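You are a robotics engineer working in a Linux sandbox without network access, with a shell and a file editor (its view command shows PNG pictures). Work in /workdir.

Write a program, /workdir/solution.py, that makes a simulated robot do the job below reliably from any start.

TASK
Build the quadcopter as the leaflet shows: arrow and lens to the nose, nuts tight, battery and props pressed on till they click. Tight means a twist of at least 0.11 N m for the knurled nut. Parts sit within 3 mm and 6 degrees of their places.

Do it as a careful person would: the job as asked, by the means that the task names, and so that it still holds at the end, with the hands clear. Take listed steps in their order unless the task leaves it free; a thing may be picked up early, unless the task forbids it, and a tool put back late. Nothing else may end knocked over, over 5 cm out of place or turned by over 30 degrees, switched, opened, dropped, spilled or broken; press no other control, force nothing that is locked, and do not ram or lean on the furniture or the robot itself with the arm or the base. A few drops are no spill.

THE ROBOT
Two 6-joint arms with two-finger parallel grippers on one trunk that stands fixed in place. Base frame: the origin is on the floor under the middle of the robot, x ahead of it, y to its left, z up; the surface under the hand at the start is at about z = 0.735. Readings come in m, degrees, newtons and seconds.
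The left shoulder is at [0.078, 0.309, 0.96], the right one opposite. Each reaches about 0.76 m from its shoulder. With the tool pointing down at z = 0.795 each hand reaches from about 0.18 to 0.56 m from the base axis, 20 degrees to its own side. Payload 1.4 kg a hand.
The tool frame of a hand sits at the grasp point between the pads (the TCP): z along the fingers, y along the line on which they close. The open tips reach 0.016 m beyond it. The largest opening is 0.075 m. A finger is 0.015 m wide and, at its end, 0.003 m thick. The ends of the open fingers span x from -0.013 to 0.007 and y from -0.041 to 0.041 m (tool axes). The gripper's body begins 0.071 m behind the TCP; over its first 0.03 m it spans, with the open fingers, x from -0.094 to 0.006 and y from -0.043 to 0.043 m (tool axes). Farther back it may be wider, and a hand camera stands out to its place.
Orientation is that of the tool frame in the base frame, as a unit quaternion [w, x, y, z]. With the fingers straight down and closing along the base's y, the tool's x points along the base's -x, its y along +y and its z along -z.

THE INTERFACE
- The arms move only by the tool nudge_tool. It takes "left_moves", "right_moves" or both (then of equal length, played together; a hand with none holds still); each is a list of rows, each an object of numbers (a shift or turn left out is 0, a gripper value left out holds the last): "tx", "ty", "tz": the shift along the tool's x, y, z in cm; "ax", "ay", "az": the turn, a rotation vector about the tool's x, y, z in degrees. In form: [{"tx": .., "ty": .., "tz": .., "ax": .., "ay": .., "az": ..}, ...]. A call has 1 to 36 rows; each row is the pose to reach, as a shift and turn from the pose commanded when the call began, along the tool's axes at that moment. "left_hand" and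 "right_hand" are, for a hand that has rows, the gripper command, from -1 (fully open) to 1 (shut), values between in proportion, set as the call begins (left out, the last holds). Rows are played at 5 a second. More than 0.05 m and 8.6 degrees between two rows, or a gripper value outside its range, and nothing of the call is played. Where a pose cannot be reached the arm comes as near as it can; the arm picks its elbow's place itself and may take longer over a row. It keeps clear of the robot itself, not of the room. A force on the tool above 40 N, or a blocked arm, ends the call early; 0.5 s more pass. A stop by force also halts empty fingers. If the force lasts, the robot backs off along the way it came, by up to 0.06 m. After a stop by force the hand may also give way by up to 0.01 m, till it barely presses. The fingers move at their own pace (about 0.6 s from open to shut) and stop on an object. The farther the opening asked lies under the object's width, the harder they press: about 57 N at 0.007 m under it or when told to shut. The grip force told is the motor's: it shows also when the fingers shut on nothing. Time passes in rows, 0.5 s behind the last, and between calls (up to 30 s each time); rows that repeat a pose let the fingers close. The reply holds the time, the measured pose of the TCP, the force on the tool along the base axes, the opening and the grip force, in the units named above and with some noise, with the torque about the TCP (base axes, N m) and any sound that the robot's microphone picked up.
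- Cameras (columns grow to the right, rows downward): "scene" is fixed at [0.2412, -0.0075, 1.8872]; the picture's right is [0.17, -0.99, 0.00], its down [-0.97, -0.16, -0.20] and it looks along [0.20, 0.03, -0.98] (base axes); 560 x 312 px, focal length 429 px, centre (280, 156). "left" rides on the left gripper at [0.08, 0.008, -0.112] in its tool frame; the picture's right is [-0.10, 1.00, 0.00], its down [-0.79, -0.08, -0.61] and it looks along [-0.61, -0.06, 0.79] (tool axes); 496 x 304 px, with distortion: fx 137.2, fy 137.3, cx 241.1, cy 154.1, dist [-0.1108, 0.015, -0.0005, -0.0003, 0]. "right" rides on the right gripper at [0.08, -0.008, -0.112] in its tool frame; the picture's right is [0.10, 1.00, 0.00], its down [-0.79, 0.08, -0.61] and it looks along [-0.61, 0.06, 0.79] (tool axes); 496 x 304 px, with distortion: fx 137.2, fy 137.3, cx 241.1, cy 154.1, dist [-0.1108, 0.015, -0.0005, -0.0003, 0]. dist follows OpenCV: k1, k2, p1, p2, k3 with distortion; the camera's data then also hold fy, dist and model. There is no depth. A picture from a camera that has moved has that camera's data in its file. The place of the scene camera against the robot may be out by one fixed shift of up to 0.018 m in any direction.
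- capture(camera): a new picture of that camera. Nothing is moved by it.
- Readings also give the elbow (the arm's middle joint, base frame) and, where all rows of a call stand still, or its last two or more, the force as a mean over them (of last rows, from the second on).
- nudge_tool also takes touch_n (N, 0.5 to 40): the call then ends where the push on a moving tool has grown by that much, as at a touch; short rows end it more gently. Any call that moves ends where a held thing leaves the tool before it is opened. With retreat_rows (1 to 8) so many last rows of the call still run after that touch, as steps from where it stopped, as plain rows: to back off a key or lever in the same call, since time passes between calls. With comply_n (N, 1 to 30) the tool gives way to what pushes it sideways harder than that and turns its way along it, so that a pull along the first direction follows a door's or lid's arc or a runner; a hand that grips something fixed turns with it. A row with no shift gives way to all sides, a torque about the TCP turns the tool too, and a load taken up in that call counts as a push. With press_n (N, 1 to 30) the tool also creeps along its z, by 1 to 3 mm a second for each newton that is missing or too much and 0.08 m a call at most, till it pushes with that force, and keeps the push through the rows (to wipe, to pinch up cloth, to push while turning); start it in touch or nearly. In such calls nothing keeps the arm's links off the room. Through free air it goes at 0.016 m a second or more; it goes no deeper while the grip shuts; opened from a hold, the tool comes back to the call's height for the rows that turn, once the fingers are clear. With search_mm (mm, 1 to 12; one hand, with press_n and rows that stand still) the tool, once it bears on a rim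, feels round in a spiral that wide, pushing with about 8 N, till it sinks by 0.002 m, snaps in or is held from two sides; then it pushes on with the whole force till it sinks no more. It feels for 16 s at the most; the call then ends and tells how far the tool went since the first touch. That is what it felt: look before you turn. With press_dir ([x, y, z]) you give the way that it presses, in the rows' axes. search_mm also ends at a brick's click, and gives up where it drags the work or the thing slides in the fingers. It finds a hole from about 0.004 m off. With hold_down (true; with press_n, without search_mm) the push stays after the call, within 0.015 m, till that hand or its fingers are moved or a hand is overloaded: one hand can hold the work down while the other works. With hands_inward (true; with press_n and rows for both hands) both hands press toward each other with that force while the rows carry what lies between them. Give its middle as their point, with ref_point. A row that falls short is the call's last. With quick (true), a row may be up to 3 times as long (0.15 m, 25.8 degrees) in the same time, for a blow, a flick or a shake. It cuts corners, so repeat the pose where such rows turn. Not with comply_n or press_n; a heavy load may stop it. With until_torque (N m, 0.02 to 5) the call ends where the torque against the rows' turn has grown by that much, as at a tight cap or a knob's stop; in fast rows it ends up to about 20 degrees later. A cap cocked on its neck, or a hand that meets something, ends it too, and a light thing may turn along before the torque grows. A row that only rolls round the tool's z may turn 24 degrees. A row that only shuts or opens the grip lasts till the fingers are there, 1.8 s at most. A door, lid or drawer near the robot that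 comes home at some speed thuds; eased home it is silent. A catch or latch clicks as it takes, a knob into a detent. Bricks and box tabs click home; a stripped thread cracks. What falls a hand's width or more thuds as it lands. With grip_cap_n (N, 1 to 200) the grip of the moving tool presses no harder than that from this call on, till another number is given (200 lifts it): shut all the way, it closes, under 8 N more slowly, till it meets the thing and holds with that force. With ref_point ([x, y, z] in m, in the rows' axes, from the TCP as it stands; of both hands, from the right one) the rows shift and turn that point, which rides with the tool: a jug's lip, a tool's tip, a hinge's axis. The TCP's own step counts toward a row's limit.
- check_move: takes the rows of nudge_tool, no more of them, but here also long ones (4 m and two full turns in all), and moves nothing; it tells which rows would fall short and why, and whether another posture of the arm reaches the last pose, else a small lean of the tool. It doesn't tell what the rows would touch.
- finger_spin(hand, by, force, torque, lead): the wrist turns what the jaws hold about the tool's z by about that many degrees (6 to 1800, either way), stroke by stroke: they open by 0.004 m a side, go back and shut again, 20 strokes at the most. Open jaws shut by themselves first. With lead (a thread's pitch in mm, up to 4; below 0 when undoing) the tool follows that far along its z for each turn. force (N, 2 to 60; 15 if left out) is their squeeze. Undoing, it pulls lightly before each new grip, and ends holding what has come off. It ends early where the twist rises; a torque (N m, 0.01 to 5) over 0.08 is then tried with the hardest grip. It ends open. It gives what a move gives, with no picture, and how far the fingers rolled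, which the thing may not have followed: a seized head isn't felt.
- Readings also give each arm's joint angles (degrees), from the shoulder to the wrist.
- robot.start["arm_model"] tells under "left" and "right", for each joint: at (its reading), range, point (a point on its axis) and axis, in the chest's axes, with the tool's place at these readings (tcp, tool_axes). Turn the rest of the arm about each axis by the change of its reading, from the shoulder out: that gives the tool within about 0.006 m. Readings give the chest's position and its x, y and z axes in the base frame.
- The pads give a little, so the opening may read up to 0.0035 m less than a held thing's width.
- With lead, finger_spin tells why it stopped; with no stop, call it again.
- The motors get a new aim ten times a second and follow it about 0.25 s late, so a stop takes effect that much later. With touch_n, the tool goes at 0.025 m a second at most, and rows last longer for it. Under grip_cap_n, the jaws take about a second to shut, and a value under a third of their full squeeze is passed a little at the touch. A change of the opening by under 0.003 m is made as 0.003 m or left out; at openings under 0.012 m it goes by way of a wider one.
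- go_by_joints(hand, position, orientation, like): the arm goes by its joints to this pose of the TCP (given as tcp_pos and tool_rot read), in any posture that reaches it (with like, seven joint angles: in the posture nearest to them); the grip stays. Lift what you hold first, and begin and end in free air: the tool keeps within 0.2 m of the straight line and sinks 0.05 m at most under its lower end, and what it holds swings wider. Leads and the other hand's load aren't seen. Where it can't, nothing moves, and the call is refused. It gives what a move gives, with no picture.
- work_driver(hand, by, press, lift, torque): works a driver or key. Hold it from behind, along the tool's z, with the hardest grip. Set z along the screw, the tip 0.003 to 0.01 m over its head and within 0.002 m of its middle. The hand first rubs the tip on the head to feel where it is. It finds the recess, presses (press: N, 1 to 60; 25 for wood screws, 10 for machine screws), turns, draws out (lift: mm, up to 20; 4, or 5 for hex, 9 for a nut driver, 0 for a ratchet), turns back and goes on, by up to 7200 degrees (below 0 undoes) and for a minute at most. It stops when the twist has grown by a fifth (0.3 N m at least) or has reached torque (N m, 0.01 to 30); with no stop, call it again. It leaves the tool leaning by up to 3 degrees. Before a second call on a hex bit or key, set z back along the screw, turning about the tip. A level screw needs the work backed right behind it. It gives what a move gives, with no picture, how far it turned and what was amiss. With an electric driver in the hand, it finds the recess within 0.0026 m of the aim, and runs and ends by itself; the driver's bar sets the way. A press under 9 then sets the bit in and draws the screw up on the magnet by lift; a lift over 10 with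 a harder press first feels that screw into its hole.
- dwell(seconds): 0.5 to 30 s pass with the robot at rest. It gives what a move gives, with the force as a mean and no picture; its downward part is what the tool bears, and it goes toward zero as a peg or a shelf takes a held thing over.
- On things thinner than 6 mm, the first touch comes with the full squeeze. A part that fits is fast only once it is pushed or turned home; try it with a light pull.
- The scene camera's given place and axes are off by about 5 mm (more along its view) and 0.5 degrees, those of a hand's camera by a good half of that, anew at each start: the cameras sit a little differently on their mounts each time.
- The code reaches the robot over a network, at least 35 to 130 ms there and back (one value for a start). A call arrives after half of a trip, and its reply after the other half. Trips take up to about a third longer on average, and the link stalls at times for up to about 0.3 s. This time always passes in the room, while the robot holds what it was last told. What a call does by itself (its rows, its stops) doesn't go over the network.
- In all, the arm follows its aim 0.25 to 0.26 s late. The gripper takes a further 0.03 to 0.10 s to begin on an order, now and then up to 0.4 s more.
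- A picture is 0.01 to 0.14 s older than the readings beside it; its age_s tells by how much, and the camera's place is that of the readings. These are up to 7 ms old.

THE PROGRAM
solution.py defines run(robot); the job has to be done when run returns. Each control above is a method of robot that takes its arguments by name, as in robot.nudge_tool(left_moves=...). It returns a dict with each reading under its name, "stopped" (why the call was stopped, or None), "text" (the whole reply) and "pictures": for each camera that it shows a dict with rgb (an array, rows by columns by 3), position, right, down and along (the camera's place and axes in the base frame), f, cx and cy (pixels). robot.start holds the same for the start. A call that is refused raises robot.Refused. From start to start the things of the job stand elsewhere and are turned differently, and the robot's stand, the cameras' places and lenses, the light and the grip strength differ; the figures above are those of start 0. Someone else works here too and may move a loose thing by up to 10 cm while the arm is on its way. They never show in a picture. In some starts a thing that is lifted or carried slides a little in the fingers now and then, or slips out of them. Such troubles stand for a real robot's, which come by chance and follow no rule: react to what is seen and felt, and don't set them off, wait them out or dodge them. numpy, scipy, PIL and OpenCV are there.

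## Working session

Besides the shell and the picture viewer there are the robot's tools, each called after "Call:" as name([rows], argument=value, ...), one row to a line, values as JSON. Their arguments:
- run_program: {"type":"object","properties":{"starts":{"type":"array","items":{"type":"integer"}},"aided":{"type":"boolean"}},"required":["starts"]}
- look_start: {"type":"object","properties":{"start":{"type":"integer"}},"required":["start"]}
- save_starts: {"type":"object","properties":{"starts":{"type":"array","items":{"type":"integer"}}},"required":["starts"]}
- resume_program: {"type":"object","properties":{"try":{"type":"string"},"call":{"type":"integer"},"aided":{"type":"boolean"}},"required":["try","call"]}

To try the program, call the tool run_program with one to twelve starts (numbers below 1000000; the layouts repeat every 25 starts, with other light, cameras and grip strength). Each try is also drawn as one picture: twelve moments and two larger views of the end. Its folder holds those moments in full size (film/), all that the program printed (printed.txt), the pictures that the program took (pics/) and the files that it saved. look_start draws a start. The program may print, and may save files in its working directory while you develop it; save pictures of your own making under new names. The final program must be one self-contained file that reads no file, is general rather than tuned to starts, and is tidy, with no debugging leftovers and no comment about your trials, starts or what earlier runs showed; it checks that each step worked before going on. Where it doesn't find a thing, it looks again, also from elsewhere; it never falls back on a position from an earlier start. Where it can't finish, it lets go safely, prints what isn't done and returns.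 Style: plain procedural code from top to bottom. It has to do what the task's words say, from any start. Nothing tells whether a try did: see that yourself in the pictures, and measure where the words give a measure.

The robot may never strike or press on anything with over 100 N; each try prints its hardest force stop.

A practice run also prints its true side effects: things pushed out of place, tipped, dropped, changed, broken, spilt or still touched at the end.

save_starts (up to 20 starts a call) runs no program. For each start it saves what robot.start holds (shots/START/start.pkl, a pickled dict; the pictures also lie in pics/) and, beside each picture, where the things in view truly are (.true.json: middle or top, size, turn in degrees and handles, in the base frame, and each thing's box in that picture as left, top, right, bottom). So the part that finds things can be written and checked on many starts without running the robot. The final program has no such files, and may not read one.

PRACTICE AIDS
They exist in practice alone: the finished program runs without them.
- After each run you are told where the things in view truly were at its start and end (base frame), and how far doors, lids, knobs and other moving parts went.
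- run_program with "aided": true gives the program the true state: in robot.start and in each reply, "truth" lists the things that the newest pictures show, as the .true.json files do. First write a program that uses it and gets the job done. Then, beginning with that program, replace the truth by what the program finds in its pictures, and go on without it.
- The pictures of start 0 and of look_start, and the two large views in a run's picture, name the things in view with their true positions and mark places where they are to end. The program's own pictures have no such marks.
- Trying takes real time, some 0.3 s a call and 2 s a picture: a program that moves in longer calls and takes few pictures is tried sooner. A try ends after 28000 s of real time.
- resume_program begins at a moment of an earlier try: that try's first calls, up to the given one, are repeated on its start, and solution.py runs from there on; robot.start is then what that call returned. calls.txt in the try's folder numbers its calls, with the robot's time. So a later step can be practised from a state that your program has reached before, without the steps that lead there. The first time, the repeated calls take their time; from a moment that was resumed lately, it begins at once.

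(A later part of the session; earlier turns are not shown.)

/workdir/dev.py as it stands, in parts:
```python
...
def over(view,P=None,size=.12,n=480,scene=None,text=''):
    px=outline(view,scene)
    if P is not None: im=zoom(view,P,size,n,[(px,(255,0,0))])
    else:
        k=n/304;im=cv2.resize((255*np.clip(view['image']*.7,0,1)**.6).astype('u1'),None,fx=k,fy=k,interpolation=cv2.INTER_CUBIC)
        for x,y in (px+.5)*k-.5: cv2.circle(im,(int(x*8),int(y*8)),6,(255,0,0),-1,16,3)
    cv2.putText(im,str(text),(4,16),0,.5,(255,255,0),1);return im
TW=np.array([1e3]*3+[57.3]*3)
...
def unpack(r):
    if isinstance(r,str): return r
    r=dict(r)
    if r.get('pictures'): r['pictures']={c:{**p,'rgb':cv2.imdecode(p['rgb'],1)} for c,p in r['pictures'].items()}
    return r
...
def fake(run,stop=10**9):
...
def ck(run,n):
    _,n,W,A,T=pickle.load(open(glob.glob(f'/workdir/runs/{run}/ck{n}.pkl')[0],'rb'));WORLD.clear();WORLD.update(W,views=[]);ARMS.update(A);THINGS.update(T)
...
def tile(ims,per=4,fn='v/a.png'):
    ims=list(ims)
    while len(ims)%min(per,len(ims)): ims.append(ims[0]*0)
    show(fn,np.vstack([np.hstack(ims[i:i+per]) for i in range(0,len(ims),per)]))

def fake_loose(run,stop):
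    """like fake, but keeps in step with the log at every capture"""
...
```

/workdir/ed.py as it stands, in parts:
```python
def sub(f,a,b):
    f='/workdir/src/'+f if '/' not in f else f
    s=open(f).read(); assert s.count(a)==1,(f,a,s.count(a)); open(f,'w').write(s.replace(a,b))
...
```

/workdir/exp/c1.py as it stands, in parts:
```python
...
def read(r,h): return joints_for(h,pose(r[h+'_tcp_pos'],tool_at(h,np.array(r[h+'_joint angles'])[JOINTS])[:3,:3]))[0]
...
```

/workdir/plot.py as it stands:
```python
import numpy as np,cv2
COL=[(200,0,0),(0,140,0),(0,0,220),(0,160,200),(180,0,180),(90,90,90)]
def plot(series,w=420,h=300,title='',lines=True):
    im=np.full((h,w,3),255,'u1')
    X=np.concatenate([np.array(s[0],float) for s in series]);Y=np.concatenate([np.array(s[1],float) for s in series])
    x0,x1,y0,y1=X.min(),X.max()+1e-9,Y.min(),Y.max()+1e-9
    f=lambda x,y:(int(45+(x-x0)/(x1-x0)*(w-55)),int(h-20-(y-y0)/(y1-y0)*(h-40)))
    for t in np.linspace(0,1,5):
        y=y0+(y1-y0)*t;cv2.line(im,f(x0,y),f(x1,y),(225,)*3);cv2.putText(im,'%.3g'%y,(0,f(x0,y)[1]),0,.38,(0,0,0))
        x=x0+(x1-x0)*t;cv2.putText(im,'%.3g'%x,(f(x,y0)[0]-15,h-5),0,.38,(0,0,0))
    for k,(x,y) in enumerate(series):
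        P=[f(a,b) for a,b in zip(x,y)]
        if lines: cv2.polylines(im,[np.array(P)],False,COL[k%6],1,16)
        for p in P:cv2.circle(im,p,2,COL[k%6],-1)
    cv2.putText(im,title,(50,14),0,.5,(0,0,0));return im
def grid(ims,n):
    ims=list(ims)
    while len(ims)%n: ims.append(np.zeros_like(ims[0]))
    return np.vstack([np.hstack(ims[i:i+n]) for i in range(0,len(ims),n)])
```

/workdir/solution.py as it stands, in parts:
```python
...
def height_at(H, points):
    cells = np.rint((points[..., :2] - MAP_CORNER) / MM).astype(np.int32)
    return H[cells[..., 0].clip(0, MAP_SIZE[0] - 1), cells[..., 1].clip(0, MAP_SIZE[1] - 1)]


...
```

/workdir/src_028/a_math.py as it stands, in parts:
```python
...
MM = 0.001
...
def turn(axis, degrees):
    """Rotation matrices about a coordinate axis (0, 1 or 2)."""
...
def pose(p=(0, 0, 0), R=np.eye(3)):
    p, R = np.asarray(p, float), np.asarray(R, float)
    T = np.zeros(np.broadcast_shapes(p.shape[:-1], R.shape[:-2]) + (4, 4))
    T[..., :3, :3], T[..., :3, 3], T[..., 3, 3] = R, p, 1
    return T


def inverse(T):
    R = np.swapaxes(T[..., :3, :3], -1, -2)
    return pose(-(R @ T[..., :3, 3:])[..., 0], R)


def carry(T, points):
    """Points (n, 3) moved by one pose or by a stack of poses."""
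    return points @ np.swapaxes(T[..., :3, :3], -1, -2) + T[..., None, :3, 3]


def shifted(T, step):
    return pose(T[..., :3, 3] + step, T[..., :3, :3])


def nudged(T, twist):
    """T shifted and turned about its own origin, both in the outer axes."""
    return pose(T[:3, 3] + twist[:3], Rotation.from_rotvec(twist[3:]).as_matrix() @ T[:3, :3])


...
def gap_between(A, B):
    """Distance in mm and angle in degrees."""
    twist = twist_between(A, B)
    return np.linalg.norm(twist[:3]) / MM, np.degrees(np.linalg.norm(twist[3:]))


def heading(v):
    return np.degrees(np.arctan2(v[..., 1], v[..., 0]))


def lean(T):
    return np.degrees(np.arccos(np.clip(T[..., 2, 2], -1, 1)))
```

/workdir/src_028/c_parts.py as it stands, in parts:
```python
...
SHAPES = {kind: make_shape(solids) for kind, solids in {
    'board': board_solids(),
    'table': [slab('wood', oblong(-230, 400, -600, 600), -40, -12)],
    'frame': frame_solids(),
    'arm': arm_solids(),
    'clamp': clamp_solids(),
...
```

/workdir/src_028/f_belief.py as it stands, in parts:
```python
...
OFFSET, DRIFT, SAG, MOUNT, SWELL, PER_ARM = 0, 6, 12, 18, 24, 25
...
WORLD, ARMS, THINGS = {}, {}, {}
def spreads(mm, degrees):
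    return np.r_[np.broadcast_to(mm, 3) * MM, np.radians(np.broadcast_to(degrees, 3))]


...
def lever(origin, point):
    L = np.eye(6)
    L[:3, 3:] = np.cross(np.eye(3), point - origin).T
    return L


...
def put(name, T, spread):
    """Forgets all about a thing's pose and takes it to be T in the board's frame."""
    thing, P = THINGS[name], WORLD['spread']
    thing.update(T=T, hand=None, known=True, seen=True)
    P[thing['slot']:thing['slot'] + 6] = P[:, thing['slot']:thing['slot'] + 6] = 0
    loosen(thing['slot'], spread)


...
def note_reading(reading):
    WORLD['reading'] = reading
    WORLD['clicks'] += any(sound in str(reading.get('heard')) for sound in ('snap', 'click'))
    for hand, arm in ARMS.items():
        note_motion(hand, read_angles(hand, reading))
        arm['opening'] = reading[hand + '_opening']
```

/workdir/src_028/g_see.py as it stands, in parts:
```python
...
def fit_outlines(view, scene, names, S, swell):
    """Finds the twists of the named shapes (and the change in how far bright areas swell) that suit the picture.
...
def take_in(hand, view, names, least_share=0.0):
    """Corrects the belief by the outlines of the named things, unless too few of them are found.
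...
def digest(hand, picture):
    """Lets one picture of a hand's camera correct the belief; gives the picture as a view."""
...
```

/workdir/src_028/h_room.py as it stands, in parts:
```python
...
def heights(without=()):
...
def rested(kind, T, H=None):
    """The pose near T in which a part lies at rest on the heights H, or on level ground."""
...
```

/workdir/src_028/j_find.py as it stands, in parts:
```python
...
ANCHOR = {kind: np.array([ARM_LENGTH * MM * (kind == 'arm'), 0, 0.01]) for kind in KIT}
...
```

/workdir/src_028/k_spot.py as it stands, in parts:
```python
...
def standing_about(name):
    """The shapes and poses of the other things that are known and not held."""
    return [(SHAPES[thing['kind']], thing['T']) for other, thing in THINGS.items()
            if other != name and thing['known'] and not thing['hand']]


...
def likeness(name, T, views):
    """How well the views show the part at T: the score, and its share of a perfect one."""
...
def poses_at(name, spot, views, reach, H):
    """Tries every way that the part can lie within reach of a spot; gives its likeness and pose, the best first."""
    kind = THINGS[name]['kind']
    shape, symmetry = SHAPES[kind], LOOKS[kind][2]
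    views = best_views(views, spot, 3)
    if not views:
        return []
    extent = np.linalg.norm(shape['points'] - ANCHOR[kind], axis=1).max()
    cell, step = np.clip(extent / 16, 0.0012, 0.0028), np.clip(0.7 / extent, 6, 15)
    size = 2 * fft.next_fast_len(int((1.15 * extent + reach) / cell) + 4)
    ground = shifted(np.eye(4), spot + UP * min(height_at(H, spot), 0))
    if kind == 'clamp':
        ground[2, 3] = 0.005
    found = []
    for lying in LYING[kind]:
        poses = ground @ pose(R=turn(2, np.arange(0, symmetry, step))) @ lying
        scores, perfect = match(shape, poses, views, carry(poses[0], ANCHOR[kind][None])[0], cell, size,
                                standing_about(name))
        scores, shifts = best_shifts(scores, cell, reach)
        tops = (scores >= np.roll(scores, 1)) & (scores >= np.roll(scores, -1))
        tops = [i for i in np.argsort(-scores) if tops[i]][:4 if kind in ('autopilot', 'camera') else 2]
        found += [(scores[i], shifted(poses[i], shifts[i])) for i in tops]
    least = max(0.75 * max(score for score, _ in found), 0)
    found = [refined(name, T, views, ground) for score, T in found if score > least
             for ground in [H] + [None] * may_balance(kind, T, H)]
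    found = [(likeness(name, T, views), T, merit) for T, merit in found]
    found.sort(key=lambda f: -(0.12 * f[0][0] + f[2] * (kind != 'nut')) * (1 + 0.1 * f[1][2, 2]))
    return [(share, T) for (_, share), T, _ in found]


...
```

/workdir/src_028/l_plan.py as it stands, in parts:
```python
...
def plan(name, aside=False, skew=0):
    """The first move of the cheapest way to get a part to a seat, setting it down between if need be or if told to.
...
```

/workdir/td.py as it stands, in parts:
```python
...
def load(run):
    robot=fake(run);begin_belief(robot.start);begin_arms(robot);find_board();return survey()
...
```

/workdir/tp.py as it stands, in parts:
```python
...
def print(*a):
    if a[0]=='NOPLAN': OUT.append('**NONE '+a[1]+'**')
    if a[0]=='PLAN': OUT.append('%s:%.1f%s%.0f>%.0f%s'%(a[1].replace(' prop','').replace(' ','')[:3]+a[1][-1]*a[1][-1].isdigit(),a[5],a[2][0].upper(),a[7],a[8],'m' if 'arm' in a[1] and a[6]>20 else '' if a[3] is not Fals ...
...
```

```bash
cd /workdir && cat >> dev.py <<'EOF'

def walk(run,n,stop):
    """from a checkpoint: feeds readings and digests the pictures, with no decisions; yields (call, view)"""
    ck(run,n);log=fake(run).log
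    for c in range(n+1,stop+1):
        name,kw,rep=log[c-1]
        if isinstance(rep,str): continue
        if name=='capture':
            h=kw['camera'];v=digest(h,unpack(rep)['pictures'][h]);WORLD['views']=WORLD['views'][-23:]+[v];yield c,v
        else: note_reading(rep)
EOF
cat > t1.py <<'EOF'
exec(open('dev.py').read())
name='green prop 1';ims=[];vs=[]
def desc(T): return (T[:3,3]*1e3).round(1),round(heading(T[:3,0])),round(lean(T)),T[2,:3].round(2)
for c,v in walk('028_start159',973,987):
    T=THINGS[name]['T'];print(c,'belief',desc(T),v['fits'].get(name),v['fits']['board']);vs.append(v)
    found=poses_at(name,carry(T,ANCHOR['green prop'][None])[0]*[1,1,0],[v],.012,heights([name]))
    for s,F in found: print('   ',round(s,2),desc(F))
    F=found[0][1]
    ims.append(over(v,F[:3,3],.17,400,scene={**v['scene'],name:(SHAPES['green prop'],F)},text=c))
tile(ims,4)
EOF
python3 t1.py
```

```text
975 belief (array([-223.8, -378.8,  -11.7]), -91, 0, array([0., 0., 1.])) (np.float64(105.6559892751703), np.float64(0.15296071252132662), np.float64(2.613111768384773)) (np.float64(280.48437982579986), np.float64(0.9290091401906451), np.float64(1.8752764250164358))
    0.29 (array([-224.9, -377. ,    7.9]), -85, 178, array([-0.03,  0.02, -1.  ]))
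    0.42 (array([-220.4, -376.2,    6.5]), 85, 149, array([-0.18, -0.48, -0.86]))
    0.28 (array([-216.3, -375.4,   -5.3]), -86, 54, array([0.01, 0.81, 0.58]))
    0.15 (array([-222.6, -376.7,   -0.2]), 89, 1, array([0.01, 0.01, 1.  ]))
    0.16 (array([-223.2, -377.3,   -0.1]), -91, 1, array([ 0.  , -0.02,  1.  ]))
    0.05 (array([-230.3, -376.4,   19.8]), -81, 166, array([-0.24, -0.03, -0.97]))
    -0.13 (array([-207.6, -376.5,    5.8]), 97, 55, array([-0.17, -0.8 ,  0.57]))
977 belief (array([-223.8, -378.8,  -11.7]), -91, 0, array([0., 0., 1.])) (np.float64(84.5773150503073), np.float64(0.2985138805290239), np.float64(3.9261260227403842)) (np.float64(265.31011154795027), np.float64(0.9259963606375404), np.float64(2.2422671688105327))
    0.35 (array([-224. , -375.9,   -0.1]), -86, 0, array([ 0.01, -0.01,  1.  ]))
    0.35 (array([-224. , -375.5,   -0.1]), 96, 0, array([0.01, 0.  , 1.  ]))
    0.32 (array([-223.6, -376.1,    8. ]), -84, 179, array([-0.02,  0.01, -1.  ]))
    0.27 (array([-231.5, -378.1,   19.7]), -75, 166, array([-0.24, -0.03, -0.97]))
    0.5 (array([-219.7, -375.5,    6.2]), 91, 148, array([-0.22, -0.49, -0.84]))
    0.3 (array([-215.7, -376.5,   -4.6]), -86, 53, array([0.08, 0.8 , 0.6 ]))
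    0.3 (array([-215.9, -376.4,   -4.6]), 95, 53, array([-0.08, -0.8 ,  0.6 ]))
979 belief (array([-223.8, -378.8,  -11.7]), -91, 0, array([0., 0., 1.])) (np.float64(83.21884431776283), np.float64(0.2205273397573606), np.float64(0.22939227662860595)) (np.float64(154.3106913231675), np.float64(0.8623233798984938), np.float64(2.6560233429994495))
    0.49 (array([-223.7, -378.6,   -0. ]), 94, 0, array([-0.  ,  0.01,  1.  ]))
    0.46 (array([-223.4, -380.4,   -0.1]), -86, 0, array([-0.  , -0.01,  1.  ]))
    0.58 (array([-219.6, -375.5,    6.1]), 92, 148, array([-0.2 , -0.49, -0.85]))
    0.43 (array([-230.2, -373. ,   19.9]), -80, 167, array([-0.22, -0.04, -0.97]))
    0.46 (array([-223.7, -379.5,  -11.9]), -87, 0, array([-0.01,  0.  ,  1.  ]))
    0.43 (array([-224.1, -378.5,  -11.9]), 92, 0, array([-0.,  0.,  1.]))
    0.31 (array([-229. , -374.8,   11.3]), -88, 126, array([ 0.01, -0.81, -0.59]))
981 belief (array([-223.8, -378.8,  -11.7]), -91, 0, array([0., 0., 1.])) (np.float64(104.6317789022121), np.float64(0.19604691671302393), np.float64(2.3257630611930247)) (np.float64(281.5537923363188), np.float64(0.9346245364784846), np.float64(2.304006979745985))
    0.28 (array([-225.1, -376.3,    7.9]), -85, 178, array([-0.04,  0.01, -1.  ]))
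    0.54 (array([-221. , -377.9,    6.2]), 90, 147, array([-0.21, -0.51, -0.84]))
    0.2 (array([-224.2, -376. ,   -0.2]), -90, 1, array([ 0.  , -0.02,  1.  ]))
    0.33 (array([-222.9, -375.6,   -0.2]), 100, 1, array([0.01, 0.01, 1.  ]))
    0.27 (array([-216.2, -376.2,   -5.2]), 94, 54, array([-0.02, -0.81,  0.58]))
    0.27 (array([-216.5, -376.7,   -5.3]), -87, 53, array([0.06, 0.8 , 0.6 ]))
    0.08 (array([-231. , -376.5,   19.7]), -80, 166, array([-0.23, -0.03, -0.97]))
983 belief (array([-223.8, -378.8,  -11.7]), -91, 0, array([0., 0., 1.])) (np.float64(84.58670083225164), np.float64(0.29265211801761215), np.float64(4.5483189719179355)) (np.float64(264.84960918168633), np.float64(0.9331321103225169), np.float64(1.2011280962262458))
    0.33 (array([-224. , -375. ,   -0.1]), 95, 1, array([0.01, 0.  , 1.  ]))
    0.33 (array([-224. , -375.2,   -0.1]), -85, 0, array([-0.01, -0.  ,  1.  ]))
    0.32 (array([-223.5, -375.3,    8. ]), -84, 179, array([-0.02,  0.  , -1.  ]))
    0.27 (array([-231.3, -377.5,   19.8]), -76, 166, array([-0.24, -0.04, -0.97]))
    0.25 (array([-224.2, -376.8,    8. ]), 91, 179, array([-0.02, -0.01, -1.  ]))
    0.3 (array([-216.2, -376.2,   -4.6]), 95, 54, array([-0.08, -0.8 ,  0.59]))
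    0.3 (array([-216.3, -376.2,   -4.6]), -86, 53, array([0.09, 0.8 , 0.6 ]))
985 belief (array([-223.8, -378.8,  -11.7]), -91, 0, array([0., 0., 1.])) (np.float64(82.07518780919551), np.float64(0.21687999888202603), np.float64(1.6498989996337374)) (np.float64(151.72545465472695), np.float64(0.8407231773444667), np.float64(2.108765829967871))
    0.45 (array([-230.4, -368.3,   20. ]), -80, 167, array([-0.22, -0.04, -0.98]))
    0.44 (array([-223.3, -381.2,   -0.1]), 94, 1, array([0.01, 0.01, 1.  ]))
    0.43 (array([-223.3, -381.2,   -0.1]), -86, 1, array([-0.  , -0.01,  1.  ]))
    0.56 (array([-219.7, -375.1,    6.1]), 92, 148, array([-0.2 , -0.49, -0.85]))
    0.35 (array([-224.1, -367.9,    8.1]), -86, 180, array([-0.,  0., -1.]))
    0.39 (array([-216.3, -380.4,   -5.4]), 91, 54, array([ 0.01, -0.81,  0.59]))
    0.35 (array([-223.4, -379.5,  -11.9]), -93, 1, array([-0.02,  0.  ,  1.  ]))
987 belief (array([-223.8, -378.9,  -11.7]), -91, 0, array([0., 0., 1.])) (np.float64(103.91735302696465), np.float64(0.16205998200407482), np.float64(0.9408680237149262)) (np.float64(281.17042618872404), np.float64(0.9510449156999813), np.float64(1.1684488335741836))
    0.55 (array([-220.2, -374.9,    6.4]), 91, 148, array([-0.22, -0.49, -0.84]))
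    0.24 (array([-234.3, -378.4,   19.7]), -76, 167, array([-0.22, -0.04, -0.97]))
    0.3 (array([-225. , -376.2,    7.9]), -84, 178, array([-0.03,  0.01, -1.  ]))
    0.21 (array([-223.8, -375.5,   -0.2]), -90, 1, array([ 0.01, -0.01,  1.  ]))
    0.21 (array([-223.6, -375.6,   -0.2]), 90, 1, array([0.  , 0.01, 1.  ]))
    0.25 (array([-222.8, -376.1,  -11.7]), -93, 1, array([-0.02,  0.  ,  1.  ]))
    0.21 (array([-217.2, -372. ,   -5.4]), 92, 54, array([ 0.  , -0.81,  0.59]))
```

View /workdir/v/a.png

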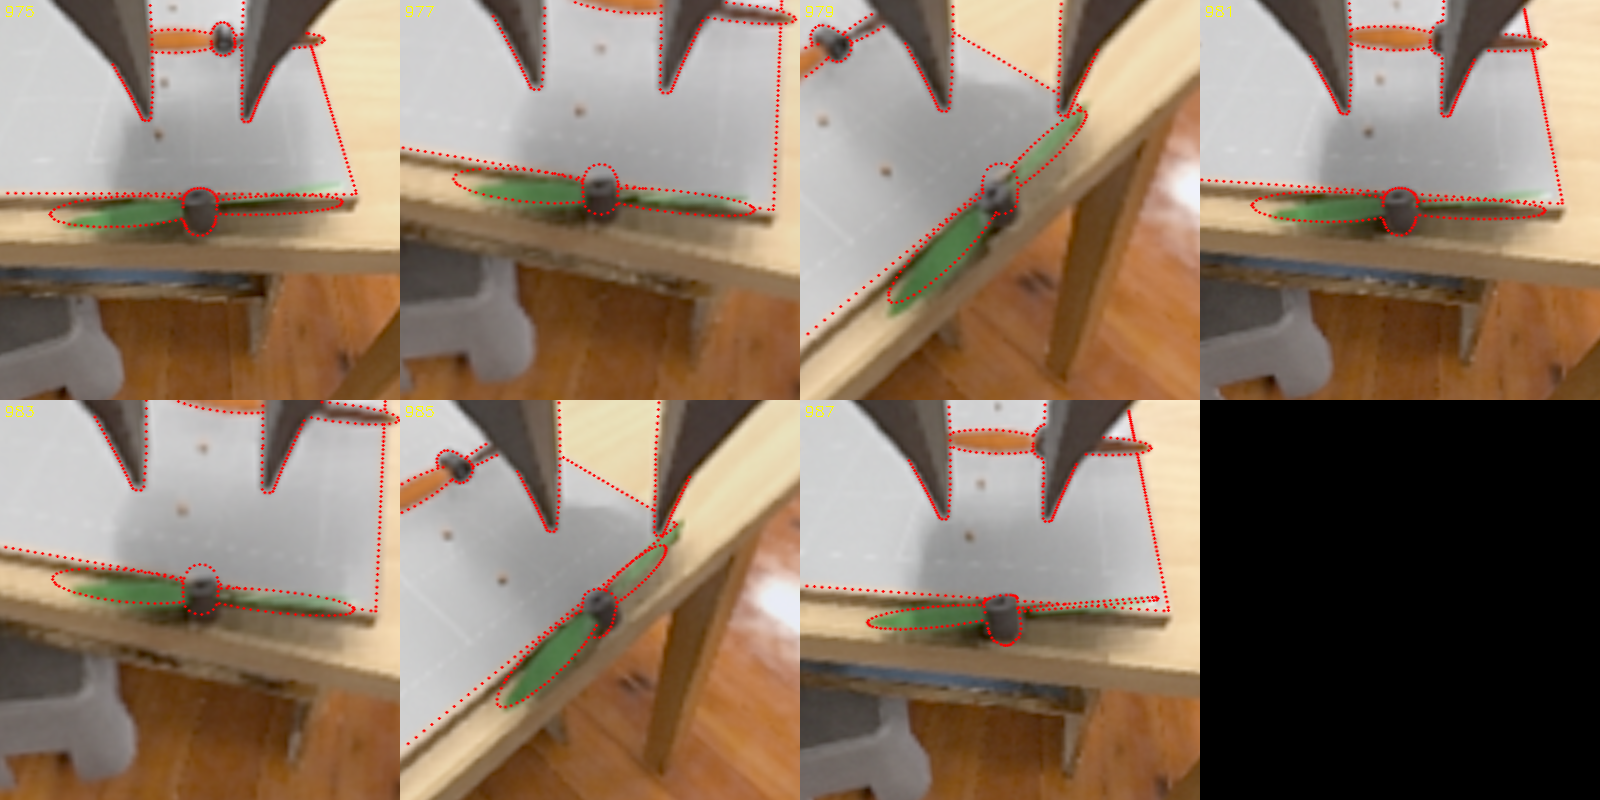

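```bash
cd /workdir && cat > t1.py <<'EOF'
exec(open('dev.py').read())
name='green prop 1';kind='green prop';ims=[];vs=[]
def desc(T): return (T[:3,3]*1e3).round(1),round(heading(T[:3,0])),round(lean(T)),T[2,:3].round(2)
for c,v in walk('028_start159',973,987): vs.append(v)
def free(T,views,sp=(spreads(3,6),spreads(1.5,3),spreads(1,1.5))):
    for spread in sp:
        L = lever(carry(T, SHAPES[kind]['middle'][None])[0], T[:3, 3])
        P, merit,sh = L @ np.diag(spread ** 2) @ L.T, 0,[]
        for view in views:
            scene = {**{key: value for key, value in view['scene'].items() if key not in THINGS},
                     **dict(enumerate(standing_about(name))), name: (SHAPES[kind], T)}
            S = np.diag(np.r_[spreads(.6, .5), .2] ** 2)
            S[:6, :6] += P
            fit = fit_outlines(view, scene, [name], S, ARMS[view['hand']]['errors'][SWELL])
            if fit and fit[2][0] > 6:
                T = nudged(T, P @ np.linalg.solve(S, fit[0])[:6])
                P = P - P @ np.linalg.solve(np.eye(7) + fit[1] @ S, fit[1])[:6, :6] @ P
                merit += fit[2][0] * (fit[3][0] - 0.4) - fit[4] / 2;sh.append(round(fit[3][0],2))
    return T,merit,sh
H=heights([name]);views=vs[:3]
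found=poses_at(name,np.array([-.2238,-.3788,0]),views,.012,H)
for s,F in found: print(round(s,2),desc(F))
F=max(found,key=lambda f:f[0])[1]
res=[]
for flip in (0,180):
  for roll in (-30,-15,0,15,30):
    for pitch in (-8,0,8):
        m=pose(SHAPES[kind]['middle']);T=F@m@pose(R=turn(0,roll)@turn(1,pitch)@turn(2,flip))@inverse(m)
        T,merit,sh=free(T,views);res.append((merit,T,sh,likeness(name,T,views)[1]))
res.sort(key=lambda r:-r[0])
for r in res[:8]: print(round(r[0],1),desc(r[1]),r[2],round(r[3],2),'rest gap',gap_between(rested(kind,r[1],H),r[1]))
T=res[0][1]
tile([over(v,T[:3,3],.17,400,scene={**v['scene'],name:(SHAPES[kind],T)}) for v in vs[:4]],4)
EOF
time python3 t1.py
```

```text
0.38 (array([-225.3, -376.7,   -0.2]), 94, 2, array([0.01, 0.03, 1.  ]))
0.37 (array([-224.8, -378.6,   -0.5]), -87, 2, array([-0.01, -0.04,  1.  ]))
0.34 (array([-224.2, -376.6,    7.8]), -86, 178, array([-0.02,  0.03, -1.  ]))
0.55 (array([-220.1, -375.3,    6.2]), 91, 148, array([-0.22, -0.49, -0.85]))
0.35 (array([-216.8, -375.6,   -5.3]), 95, 55, array([-0.  , -0.81,  0.58]))
0.31 (array([-215.8, -375.6,   -5.3]), -87, 54, array([0.02, 0.81, 0.59]))
0.18 (array([-229.9, -374.3,   19.8]), -81, 166, array([-0.23,  0.05, -0.97]))
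68.0 (array([-217.8, -376.7,    5. ]), -92, 129, array([ 0.03,  0.78, -0.63])) [np.float64(0.69), np.float64(0.74), np.float64(0.53)] 0.31 rest gap (np.float64(1.2751748993773508), np.float64(12.262603812680885))
67.8 (array([-217.7, -376.7,    4.8]), -91, 129, array([ 0.02,  0.78, -0.62])) [np.float64(0.68), np.float64(0.75), np.float64(0.52)] 0.29 rest gap (np.float64(1.2985136688602754), np.float64(12.709345182534596))
66.1 (array([-217.7, -376.7,    4.9]), -91, 129, array([ 0.02,  0.78, -0.62])) [np.float64(0.68), np.float64(0.74), np.float64(0.52)] 0.29 rest gap (np.float64(1.3008270363650816), np.float64(12.651900102802806))
66.1 (array([-217.7, -376.7,    4.9]), -92, 129, array([ 0.03,  0.78, -0.63])) [np.float64(0.68), np.float64(0.73), np.float64(0.52)] 0.31 rest gap (np.float64(1.2540016580018205), np.float64(12.188246275911684))
66.0 (array([-217.8, -376.7,    5. ]), 88, 129, array([-0.03, -0.78, -0.63])) [np.float64(0.68), np.float64(0.73), np.float64(0.52)] 0.29 rest gap (np.float64(1.2849502525547796), np.float64(12.364104215516605))
65.8 (array([-217.7, -376.7,    4.9]), 89, 129, array([-0.02, -0.78, -0.62])) [np.float64(0.68), np.float64(0.74), np.float64(0.51)] 0.29 rest gap (np.float64(1.299467473094728), np.float64(12.696966405607407))
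65.7 (array([-217.7, -376.7,    4.9]), 88, 129, array([-0.03, -0.78, -0.63])) [np.float64(0.68), np.float64(0.72), np.float64(0.53)] 0.31 rest gap (np.float64(1.256208299047209), np.float64(12.222948700675591))
65.5 (array([-217.8, -376.7,    5. ]), 88, 129, array([-0.03, -0.78, -0.62])) [np.float64(0.68), np.float64(0.72), np.float64(0.53)] 0.31 rest gap (np.float64(1.28770090912587), np.float64(12.356884754097248))
real	0m8.206s
user	0m9.022s
sys	0m0.165s
```

View /workdir/v/a.png

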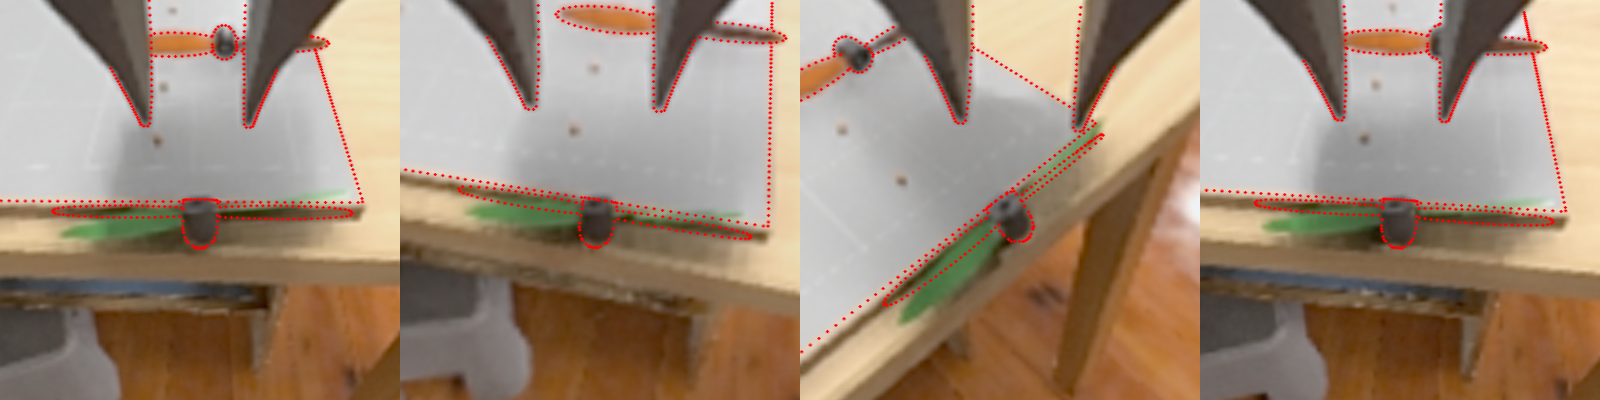

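```bash
cd /workdir && cat > t2.py <<'EOF'
exec(open('dev.py').read())
name='green prop 1';kind='green prop';ims=[];vs=[]
def desc(T): return (T[:3,3]*1e3).round(1),round(heading(T[:3,0])),round(lean(T)),T[2,:3].round(2)
for c,v in walk('028_start159',973,987): vs.append(v)
H=heights([name]);views=vs[:3]
found=poses_at(name,np.array([-.2238,-.3788,0]),views,.012,H)
F=max(found,key=lambda f:f[0])[1]
m=pose(SHAPES[kind]['middle'])
def at(x): return shifted(F@m@pose(R=turn(0,x[3]*4)@turn(1,x[4]*1.5)@turn(2,x[5]*1.5))@inverse(m),x[:3]*MM)
from scipy.optimize import minimize
t=time.time()
r=minimize(lambda x:-likeness(name,at(x),views)[0],np.zeros(6),method='Nelder-Mead',options=dict(initial_simplex=np.r_[np.zeros((1,6)),np.eye(6)*2.5],maxfev=200))
T=at(r.x);print(time.time()-t,r.x,desc(T),likeness(name,T,views),likeness(name,F,views),desc(F),gap_between(rested(kind,T,H),T))
tile([over(v,T[:3,3],.17,400,scene={**v['scene'],name:(SHAPES[kind],P)}) for P in (F,T) for v in vs[:4]],4)
for P in (F,T):
    put(name,P,spreads(1,2));print([take_in(v['hand'],v,[name],2) for v in vs[-1:]])
    mv=plan(name);print(mv and ({k:v for k,v in mv.items() if k not in('grasp','to','seat')},(P@mv['grasp']).round(2)))
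EOF
time python3 t2.py
```

```text
7.45844030380249 [-0.85  0.24  1.48 -1.18  0.39  0.32] (array([-221.7, -375.1,    8.1]), 90, 152, array([-0.21, -0.41, -0.89])) (np.float32(1058.317), np.float64(0.5353312530475584)) (np.float32(1014.2925), np.float64(0.5519456394687612)) (array([-220.1, -375.3,    6.2]), 91, 148, array([-0.22, -0.49, -0.85])) (np.float64(6.145989770451744), np.float64(27.427387168825735))
[(np.float64(105.80400709244375), np.float64(0.4513759169673691), np.float64(0.48455929776035644))]
({'cost': np.float64(21.066386699676514), 'hand': 'right', 'width': np.float64(0.014400000000000001), 'steps': 3, 'skew': 0}, array([[-0.57, -0.76, -0.32, -0.22],
       [-0.82,  0.57,  0.09, -0.38],
       [ 0.11,  0.31, -0.94,  0.02],
       [ 0.  ,  0.  ,  0.  ,  1.  ]]))
[(np.float64(105.2105311177715), np.float64(0.4679259946064291), np.float64(7.541224065062525))]
({'cost': np.float64(17.051005125045776), 'hand': 'right', 'width': np.float64(0.014400000000000001), 'steps': 3, 'skew': 0}, array([[-0.59, -0.79, -0.19, -0.22],
       [-0.81,  0.56,  0.17, -0.38],
       [-0.02,  0.25, -0.97,  0.02],
       [ 0.  ,  0.  ,  0.  ,  1.  ]]))
real	0m35.083s
user	0m35.724s
sys	0m0.271s
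```

View /workdir/v/a.png

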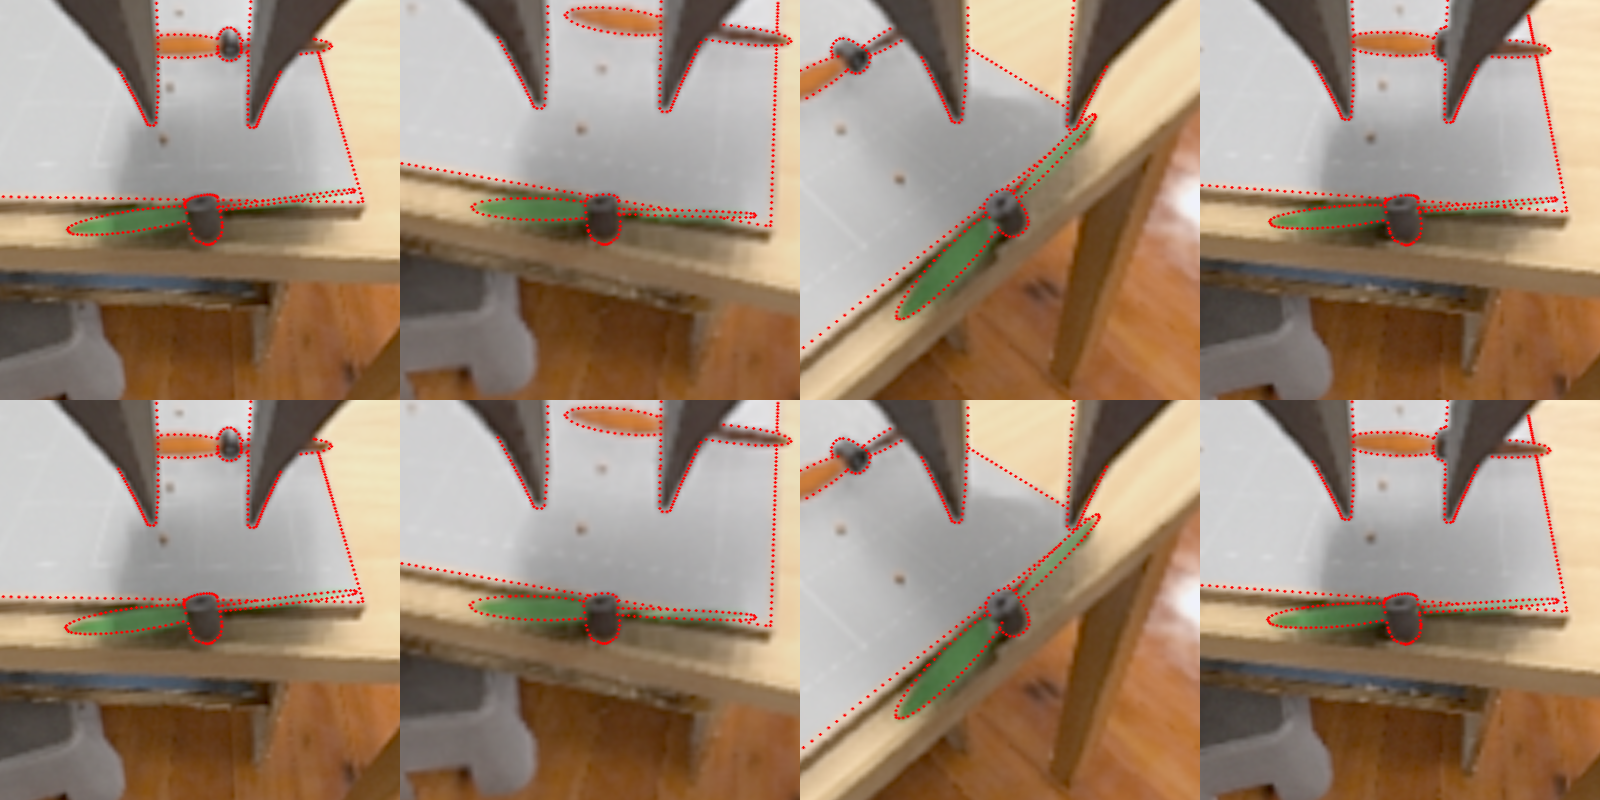

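```bash
cd /workdir && cat > t3.py <<'EOF'
exec(open('dev.py').read())
def desc(T): return (T[:3,3]*1e3).round(1),round(heading(T[:3,0])),round(lean(T))
out=[]
for d in sorted(glob.glob('runs/02[5-8]_start*')):
    ns=sorted(int(f.split('ck')[-1][:-4]) for f in glob.glob(d+'/ck*.pkl'))
    if not ns: continue
    _,n,W,A,T=pickle.load(open(f'{d}/ck{ns[0]}.pkl','rb'))
    for name,t in T.items():
        if name!='frame' and t['known']:
            p=carry(t['T'],ANCHOR[t['kind']][None])[0]
            if 'prop' in name and (p[0]<-.195 or abs(p[1])>.43 or p[0]>.155) or lean(t['T'])>5 and abs(lean(t['T'])-90)>5: out.append((int(d.split('start')[1])%25,name[:-2],d[5:],name,desc(t['T'])))
        elif name!='frame': out.append((int(d.split('start')[1])%25,name[:-2],d[5:],name,'unknown'))
for o in sorted(out,key=lambda o:o[:3]): print(o[0],*o[2:])
EOF
python3 t3.py | cut -c1-110
```

```text
0 025_start125 orange prop 1 (array([-209.4, -322.1,    7.3]), 71, 89)
0 025_start125 orange prop 2 (array([ -74.1, -449.8,    5.9]), 78, 88)
0 027_start150 orange prop 1 (array([-209.3, -322.3,    7.2]), 71, 89)
0 027_start150 orange prop 2 (array([ -73.5, -447.7,    7. ]), 78, 89)
0 028_start175 orange prop 1 (array([-209.5, -322.2,    7.3]), 71, 90)
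0 028_start175 orange prop 2 (array([ -73.6, -447.6,    7. ]), 78, 88)
2 026_start127 arm 4 (array([-142.1,  521.5,   -8.7]), -97, 7)
2 028_start152 arm 4 (array([-141.4,  521.4,   -9. ]), -98, 7)
2 026_start127 driver (array([ -5. , 202.2,   4.5]), 79, 5)
2 026_start127 orange prop 2 (array([-167.1, -242. ,    9.2]), -157, 99)
2 028_start152 orange prop 2 (array([-166.6, -241.9,    9.3]), -157, 98)
3 025_start128 arm 1 (array([ 85.1, 443.1,   3.6]), 170, 27)
3 027_start153 arm 1 (array([ 86.1, 443.1,   3.3]), 169, 26)
3 025_start128 autopilot (array([ 30.3, 209. ,   3.9]), -151, 9)
3 027_start153 autopilot (array([ 30.4, 208.7,   3.9]), -152, 8)
4 025_start129 autopilot (array([ 61.5, 175.2,   3.2]), -38, 9)
4 026_start154 autopilot (array([ 61.2, 175.1,   3.2]), -38, 9)
4 025_start129 driver (array([-20.9, 168.3,   3.3]), 83, 8)
4 026_start154 driver (array([-21.1, 168.4,   3.3]), 83, 9)
4 025_start129 green prop 2 (array([-193.1, -317.7,    7.4]), -60, 90)
4 026_start154 green prop 2 (array([-192.9, -317.8,    7.2]), -60, 91)
4 025_start129 orange prop 1 (array([-131.4, -454.6,    6.4]), -11, 149)
4 026_start154 orange prop 1 (array([-131.2, -454.8,    6.5]), -11, 149)
5 027_start155 green prop 2 (array([  11. , -433.1,    7.4]), -83, 91)
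5 028_start130 green prop 2 (array([  11.2, -433.2,    7.4]), -84, 91)
6 025_start131 autopilot (array([ 16.2, 179.3,   3.5]), 107, 9)
6 027_start156 autopilot (array([ 16.3, 179.3,   3.3]), 107, 9)
7 025_start132 orange prop 2 (array([-206.7, -332.8,   11.5]), -89, 118)
7 027_start157 orange prop 2 (array([-204.3, -331.9,    7.3]), -87, 90)
8 026_start133 green prop 2 (array([ -54.8, -439.6,    7.2]), 0, 89)
8 028_start158 green prop 2 (array([ -55.2, -439.4,    7.2]), 1, 89)
9 026_start134 green prop 1 (array([-222.2, -375.6,  -11.7]), -90, 0)
9 026_start134 green prop 2 (array([ -93.7, -242.2,    8.7]), 153, 97)
9 028_start159 green prop 1 (array([-221.5, -379.4,  -11.7]), -90, 0)
9 028_start159 green prop 2 (array([ -93.2, -242.3,    8.5]), 154, 97)
10 026_start135 green prop 2 (array([   7.8, -441.2,    7.3]), 72, 90)
10 028_start160 green prop 2 (array([   7.6, -441.4,    7.3]), 72, 90)
10 026_start135 orange prop 2 (array([-205.7, -427.3,    7.4]), -106, 91)
10 028_start160 orange prop 2 (array([-205.6, -427.2,    7.4]), -106, 91)
12 027_start137 orange prop 1 (array([-190.5, -398.4,    7.5]), -124, 92)
13 027_start138 orange prop 1 (array([   0.4, -446.9,    7.3]), 108, 91)
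13 027_start138 orange prop 2 (array([-218.4, -217.8,    7.1]), 74, 89)
14 026_start139 autopilot (array([ 15. , 225.1,   2.8]), -42, 8)
14 028_start164 autopilot (array([ 15.1, 225. ,   2.8]), -42, 8)
14 026_start139 orange prop 2 (array([ -71.4, -457.5,    7.6]), 172, 92)
14 028_start164 orange prop 2 (array([ -72. , -457.5,    7.2]), 171, 91)
15 026_start140 autopilot (array([ 20.3, 171.1,   3.5]), 97, 9)
15 026_start140 green prop 1 (array([-144. , -431.9,    7.1]), 2, 89)
15 026_start140 orange prop 2 (array([-210.1, -344.1,    6.9]), 95, 89)
16 027_start141 driver (array([-205.3,  449.5,   -3. ]), 80, 13)
16 028_start166 driver (array([-205.5,  450.2,   -4.5]), 80, 14)
16 027_start141 orange prop 1 (array([ -12.7, -473.3,  -12. ]), -178, 0)
16 028_start166 orange prop 1 (array([ -12.8, -473.3,  -12. ]), -178, 0)
17 025_start142 autopilot (array([ 65.3, 189.9,   3.4]), 74, 11)
17 026_start167 autopilot (array([ 65.5, 190. ,   3.5]), 74, 11)
17 025_start142 orange prop 2 (array([-190.5, -438.9,    7. ]), -68, 90)
17 026_start167 orange prop 2 (array([-190.9, -439. ,    7. ]), -68, 90)
18 025_start118 orange prop 2 (array([-187.7, -378.1,    7.1]), -76, 90)
18 027_start143 orange prop 2 (array([-187. , -378.2,    7.2]), -75, 90)
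19 025_start119 orange prop 1 (array([-200.7, -436.8,    7.2]), -89, 91)
19 026_start144 orange prop 1 (array([-201.1, -437. ,    7.2]), -89, 91)
21 026_start146 autopilot (array([ 63.1, 224.9,   3.3]), 89, 8)
22 025_start122 arm 4 (array([-158.3,  515.4,   -8.3]), -115, 8)
22 027_start147 arm 4 (array([-158.3,  515.5,   -8.6]), -115, 7)
22 028_start172 arm 4 (array([-158.5,  515.3,   -8.6]), -115, 7)
22 025_start122 autopilot (array([ 59.8, 232.8,   3.5]), -166, 8)
22 027_start147 autopilot (array([ 60. , 232.8,   3.3]), -166, 8)
22 028_start172 autopilot (array([ 60. , 232.9,   3.3]), -166, 8)
22 025_start122 orange prop 2 (array([-175.8, -439.7,    7.4]), -110, 91)
22 027_start147 orange prop 2 (array([-176.1, -439.9,    7.5]), -111, 92)
22 028_start172 orange prop 2 (array([-175.8, -440.2,    7.5]), -111, 92)
23 025_start123 driver (array([-14.1, 170.3,   3. ]), 81, 9)
23 026_start148 driver (array([-14.4, 170.4,   3.2]), 81, 9)
23 025_start123 green prop 2 (array([  10. , -433.7,    7.4]), -77, 92)
23 026_start148 green prop 1 (array([   9.7, -433.4,    7.5]), -77, 91)
24 025_start124 orange prop 2 (array([-157.4, -448.8,    7.5]), 174, 91)
24 028_start149 orange prop 2 (array([-155.4, -439.4,    7.1]), -6, 89)
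```

```bash
cd /workdir && cat > p1.py <<'EOF'
exec(open('/workdir/ed.py').read())
sub('k_spot.py','''    found.sort(key=lambda f: -(0.12 * f[0][0] + f[2] * (kind != 'nut')) * (1 + 0.1 * f[1][2, 2]))
''','''    likest = max(found, key=lambda f: f[0][0], default=(0, ground))[1]
    by_edges = kind != 'nut' and not ('prop' in kind and height_at(H, carry(likest, ANCHOR[kind][None])[0]) < 0)
    found.sort(key=lambda f: -(0.12 * f[0][0] + f[2] * by_edges) * (1 + 0.1 * f[1][2, 2]))
''')
sub('k_spot.py','''    """Tries every way that the part can lie within reach of a spot; gives its likeness and pose, the best first."""
''','''    """Tries every way that the part can lie within reach of a spot; gives its likeness and pose, the best first.

    The fit of the edges has no say for a nut, nor for a prop beside the board, whose rim would pass for a blade.
    """
''')
EOF
python3 p1.py && ./mk.sh exp/full.py && cat > t4.py <<'EOF'
exec(open('dev.py').read())
def desc(T): return (T[:3,3]*1e3).round(1),round(heading(T[:3,0])),round(lean(T))
for run in sys.argv[1:]:
    r=fake_loose(run,10**9);r.note=note_reading
    WORLD.clear();ARMS.clear();THINGS.clear()
    exec(open('/workdir/solution.py').read().split('# ======== development harness')[0],g:={'print':lambda *a,**k:None,'dbg':lambda *a:None,'TW':TW})
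    g['dbg']=lambda *a:None
    r.note=g['note_reading']
    g['begin_belief'](r.start);g['begin_arms'](r);g['find_board']();g['find_parts'](g['survey']())
    n=min(int(f.split('ck')[-1][:-4]) for f in glob.glob(f'runs/{run}/ck*.pkl'))
    T=pickle.load(open(f'runs/{run}/ck{n}.pkl','rb'))[4]
    for name,t in g['THINGS'].items():
        if 'prop' in name:
            gap=gap_between(t['T'],T[name]['T'])
            if max(gap)>3 or not t['known']: print(run,name,t['known'],desc(t['T']),'was',desc(T[name]['T']))
    print(run,'done',flush=True)
EOF
(python3 t4.py 028_start159 026_start134 026_start154 025_start129 027_start138 > /tmp/a.txt 2>&1 &) ; python3 t4.py 028_start164 028_start166 027_start141 026_start139 026_start140 ; sleep 5; cat /tmp/a.txt
```

```text
028_start164 done
028_start166 done
027_start141 green prop 2 False (array([0., 0., 0.]), 0, 0) was (array([-149.9,  -56.7,    7.2]), -32, 89)
027_start141 orange prop 1 True (array([ -13.1, -473.2,  -12. ]), 2, 0) was (array([ -12.7, -473.3,  -12. ]), -178, 0)
027_start141 done
026_start139 done
026_start140 done
028_start159 done
026_start134 done
026_start154 orange prop 1 True (array([-129.8, -462.6,  -12. ]), -7, 0) was (array([-131.2, -454.8,    6.5]), -11, 149)
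026_start154 done
025_start129 green prop 1 True (array([-129.6, -354.9,    0.1]), 90, 1) was (array([-129.6, -354.9,    0.1]), -90, 0)
025_start129 orange prop 1 True (array([-128.8, -461.4,  -12. ]), 174, 0) was (array([-131.4, -454.6,    6.4]), -11, 149)
025_start129 done
027_start138 done
```

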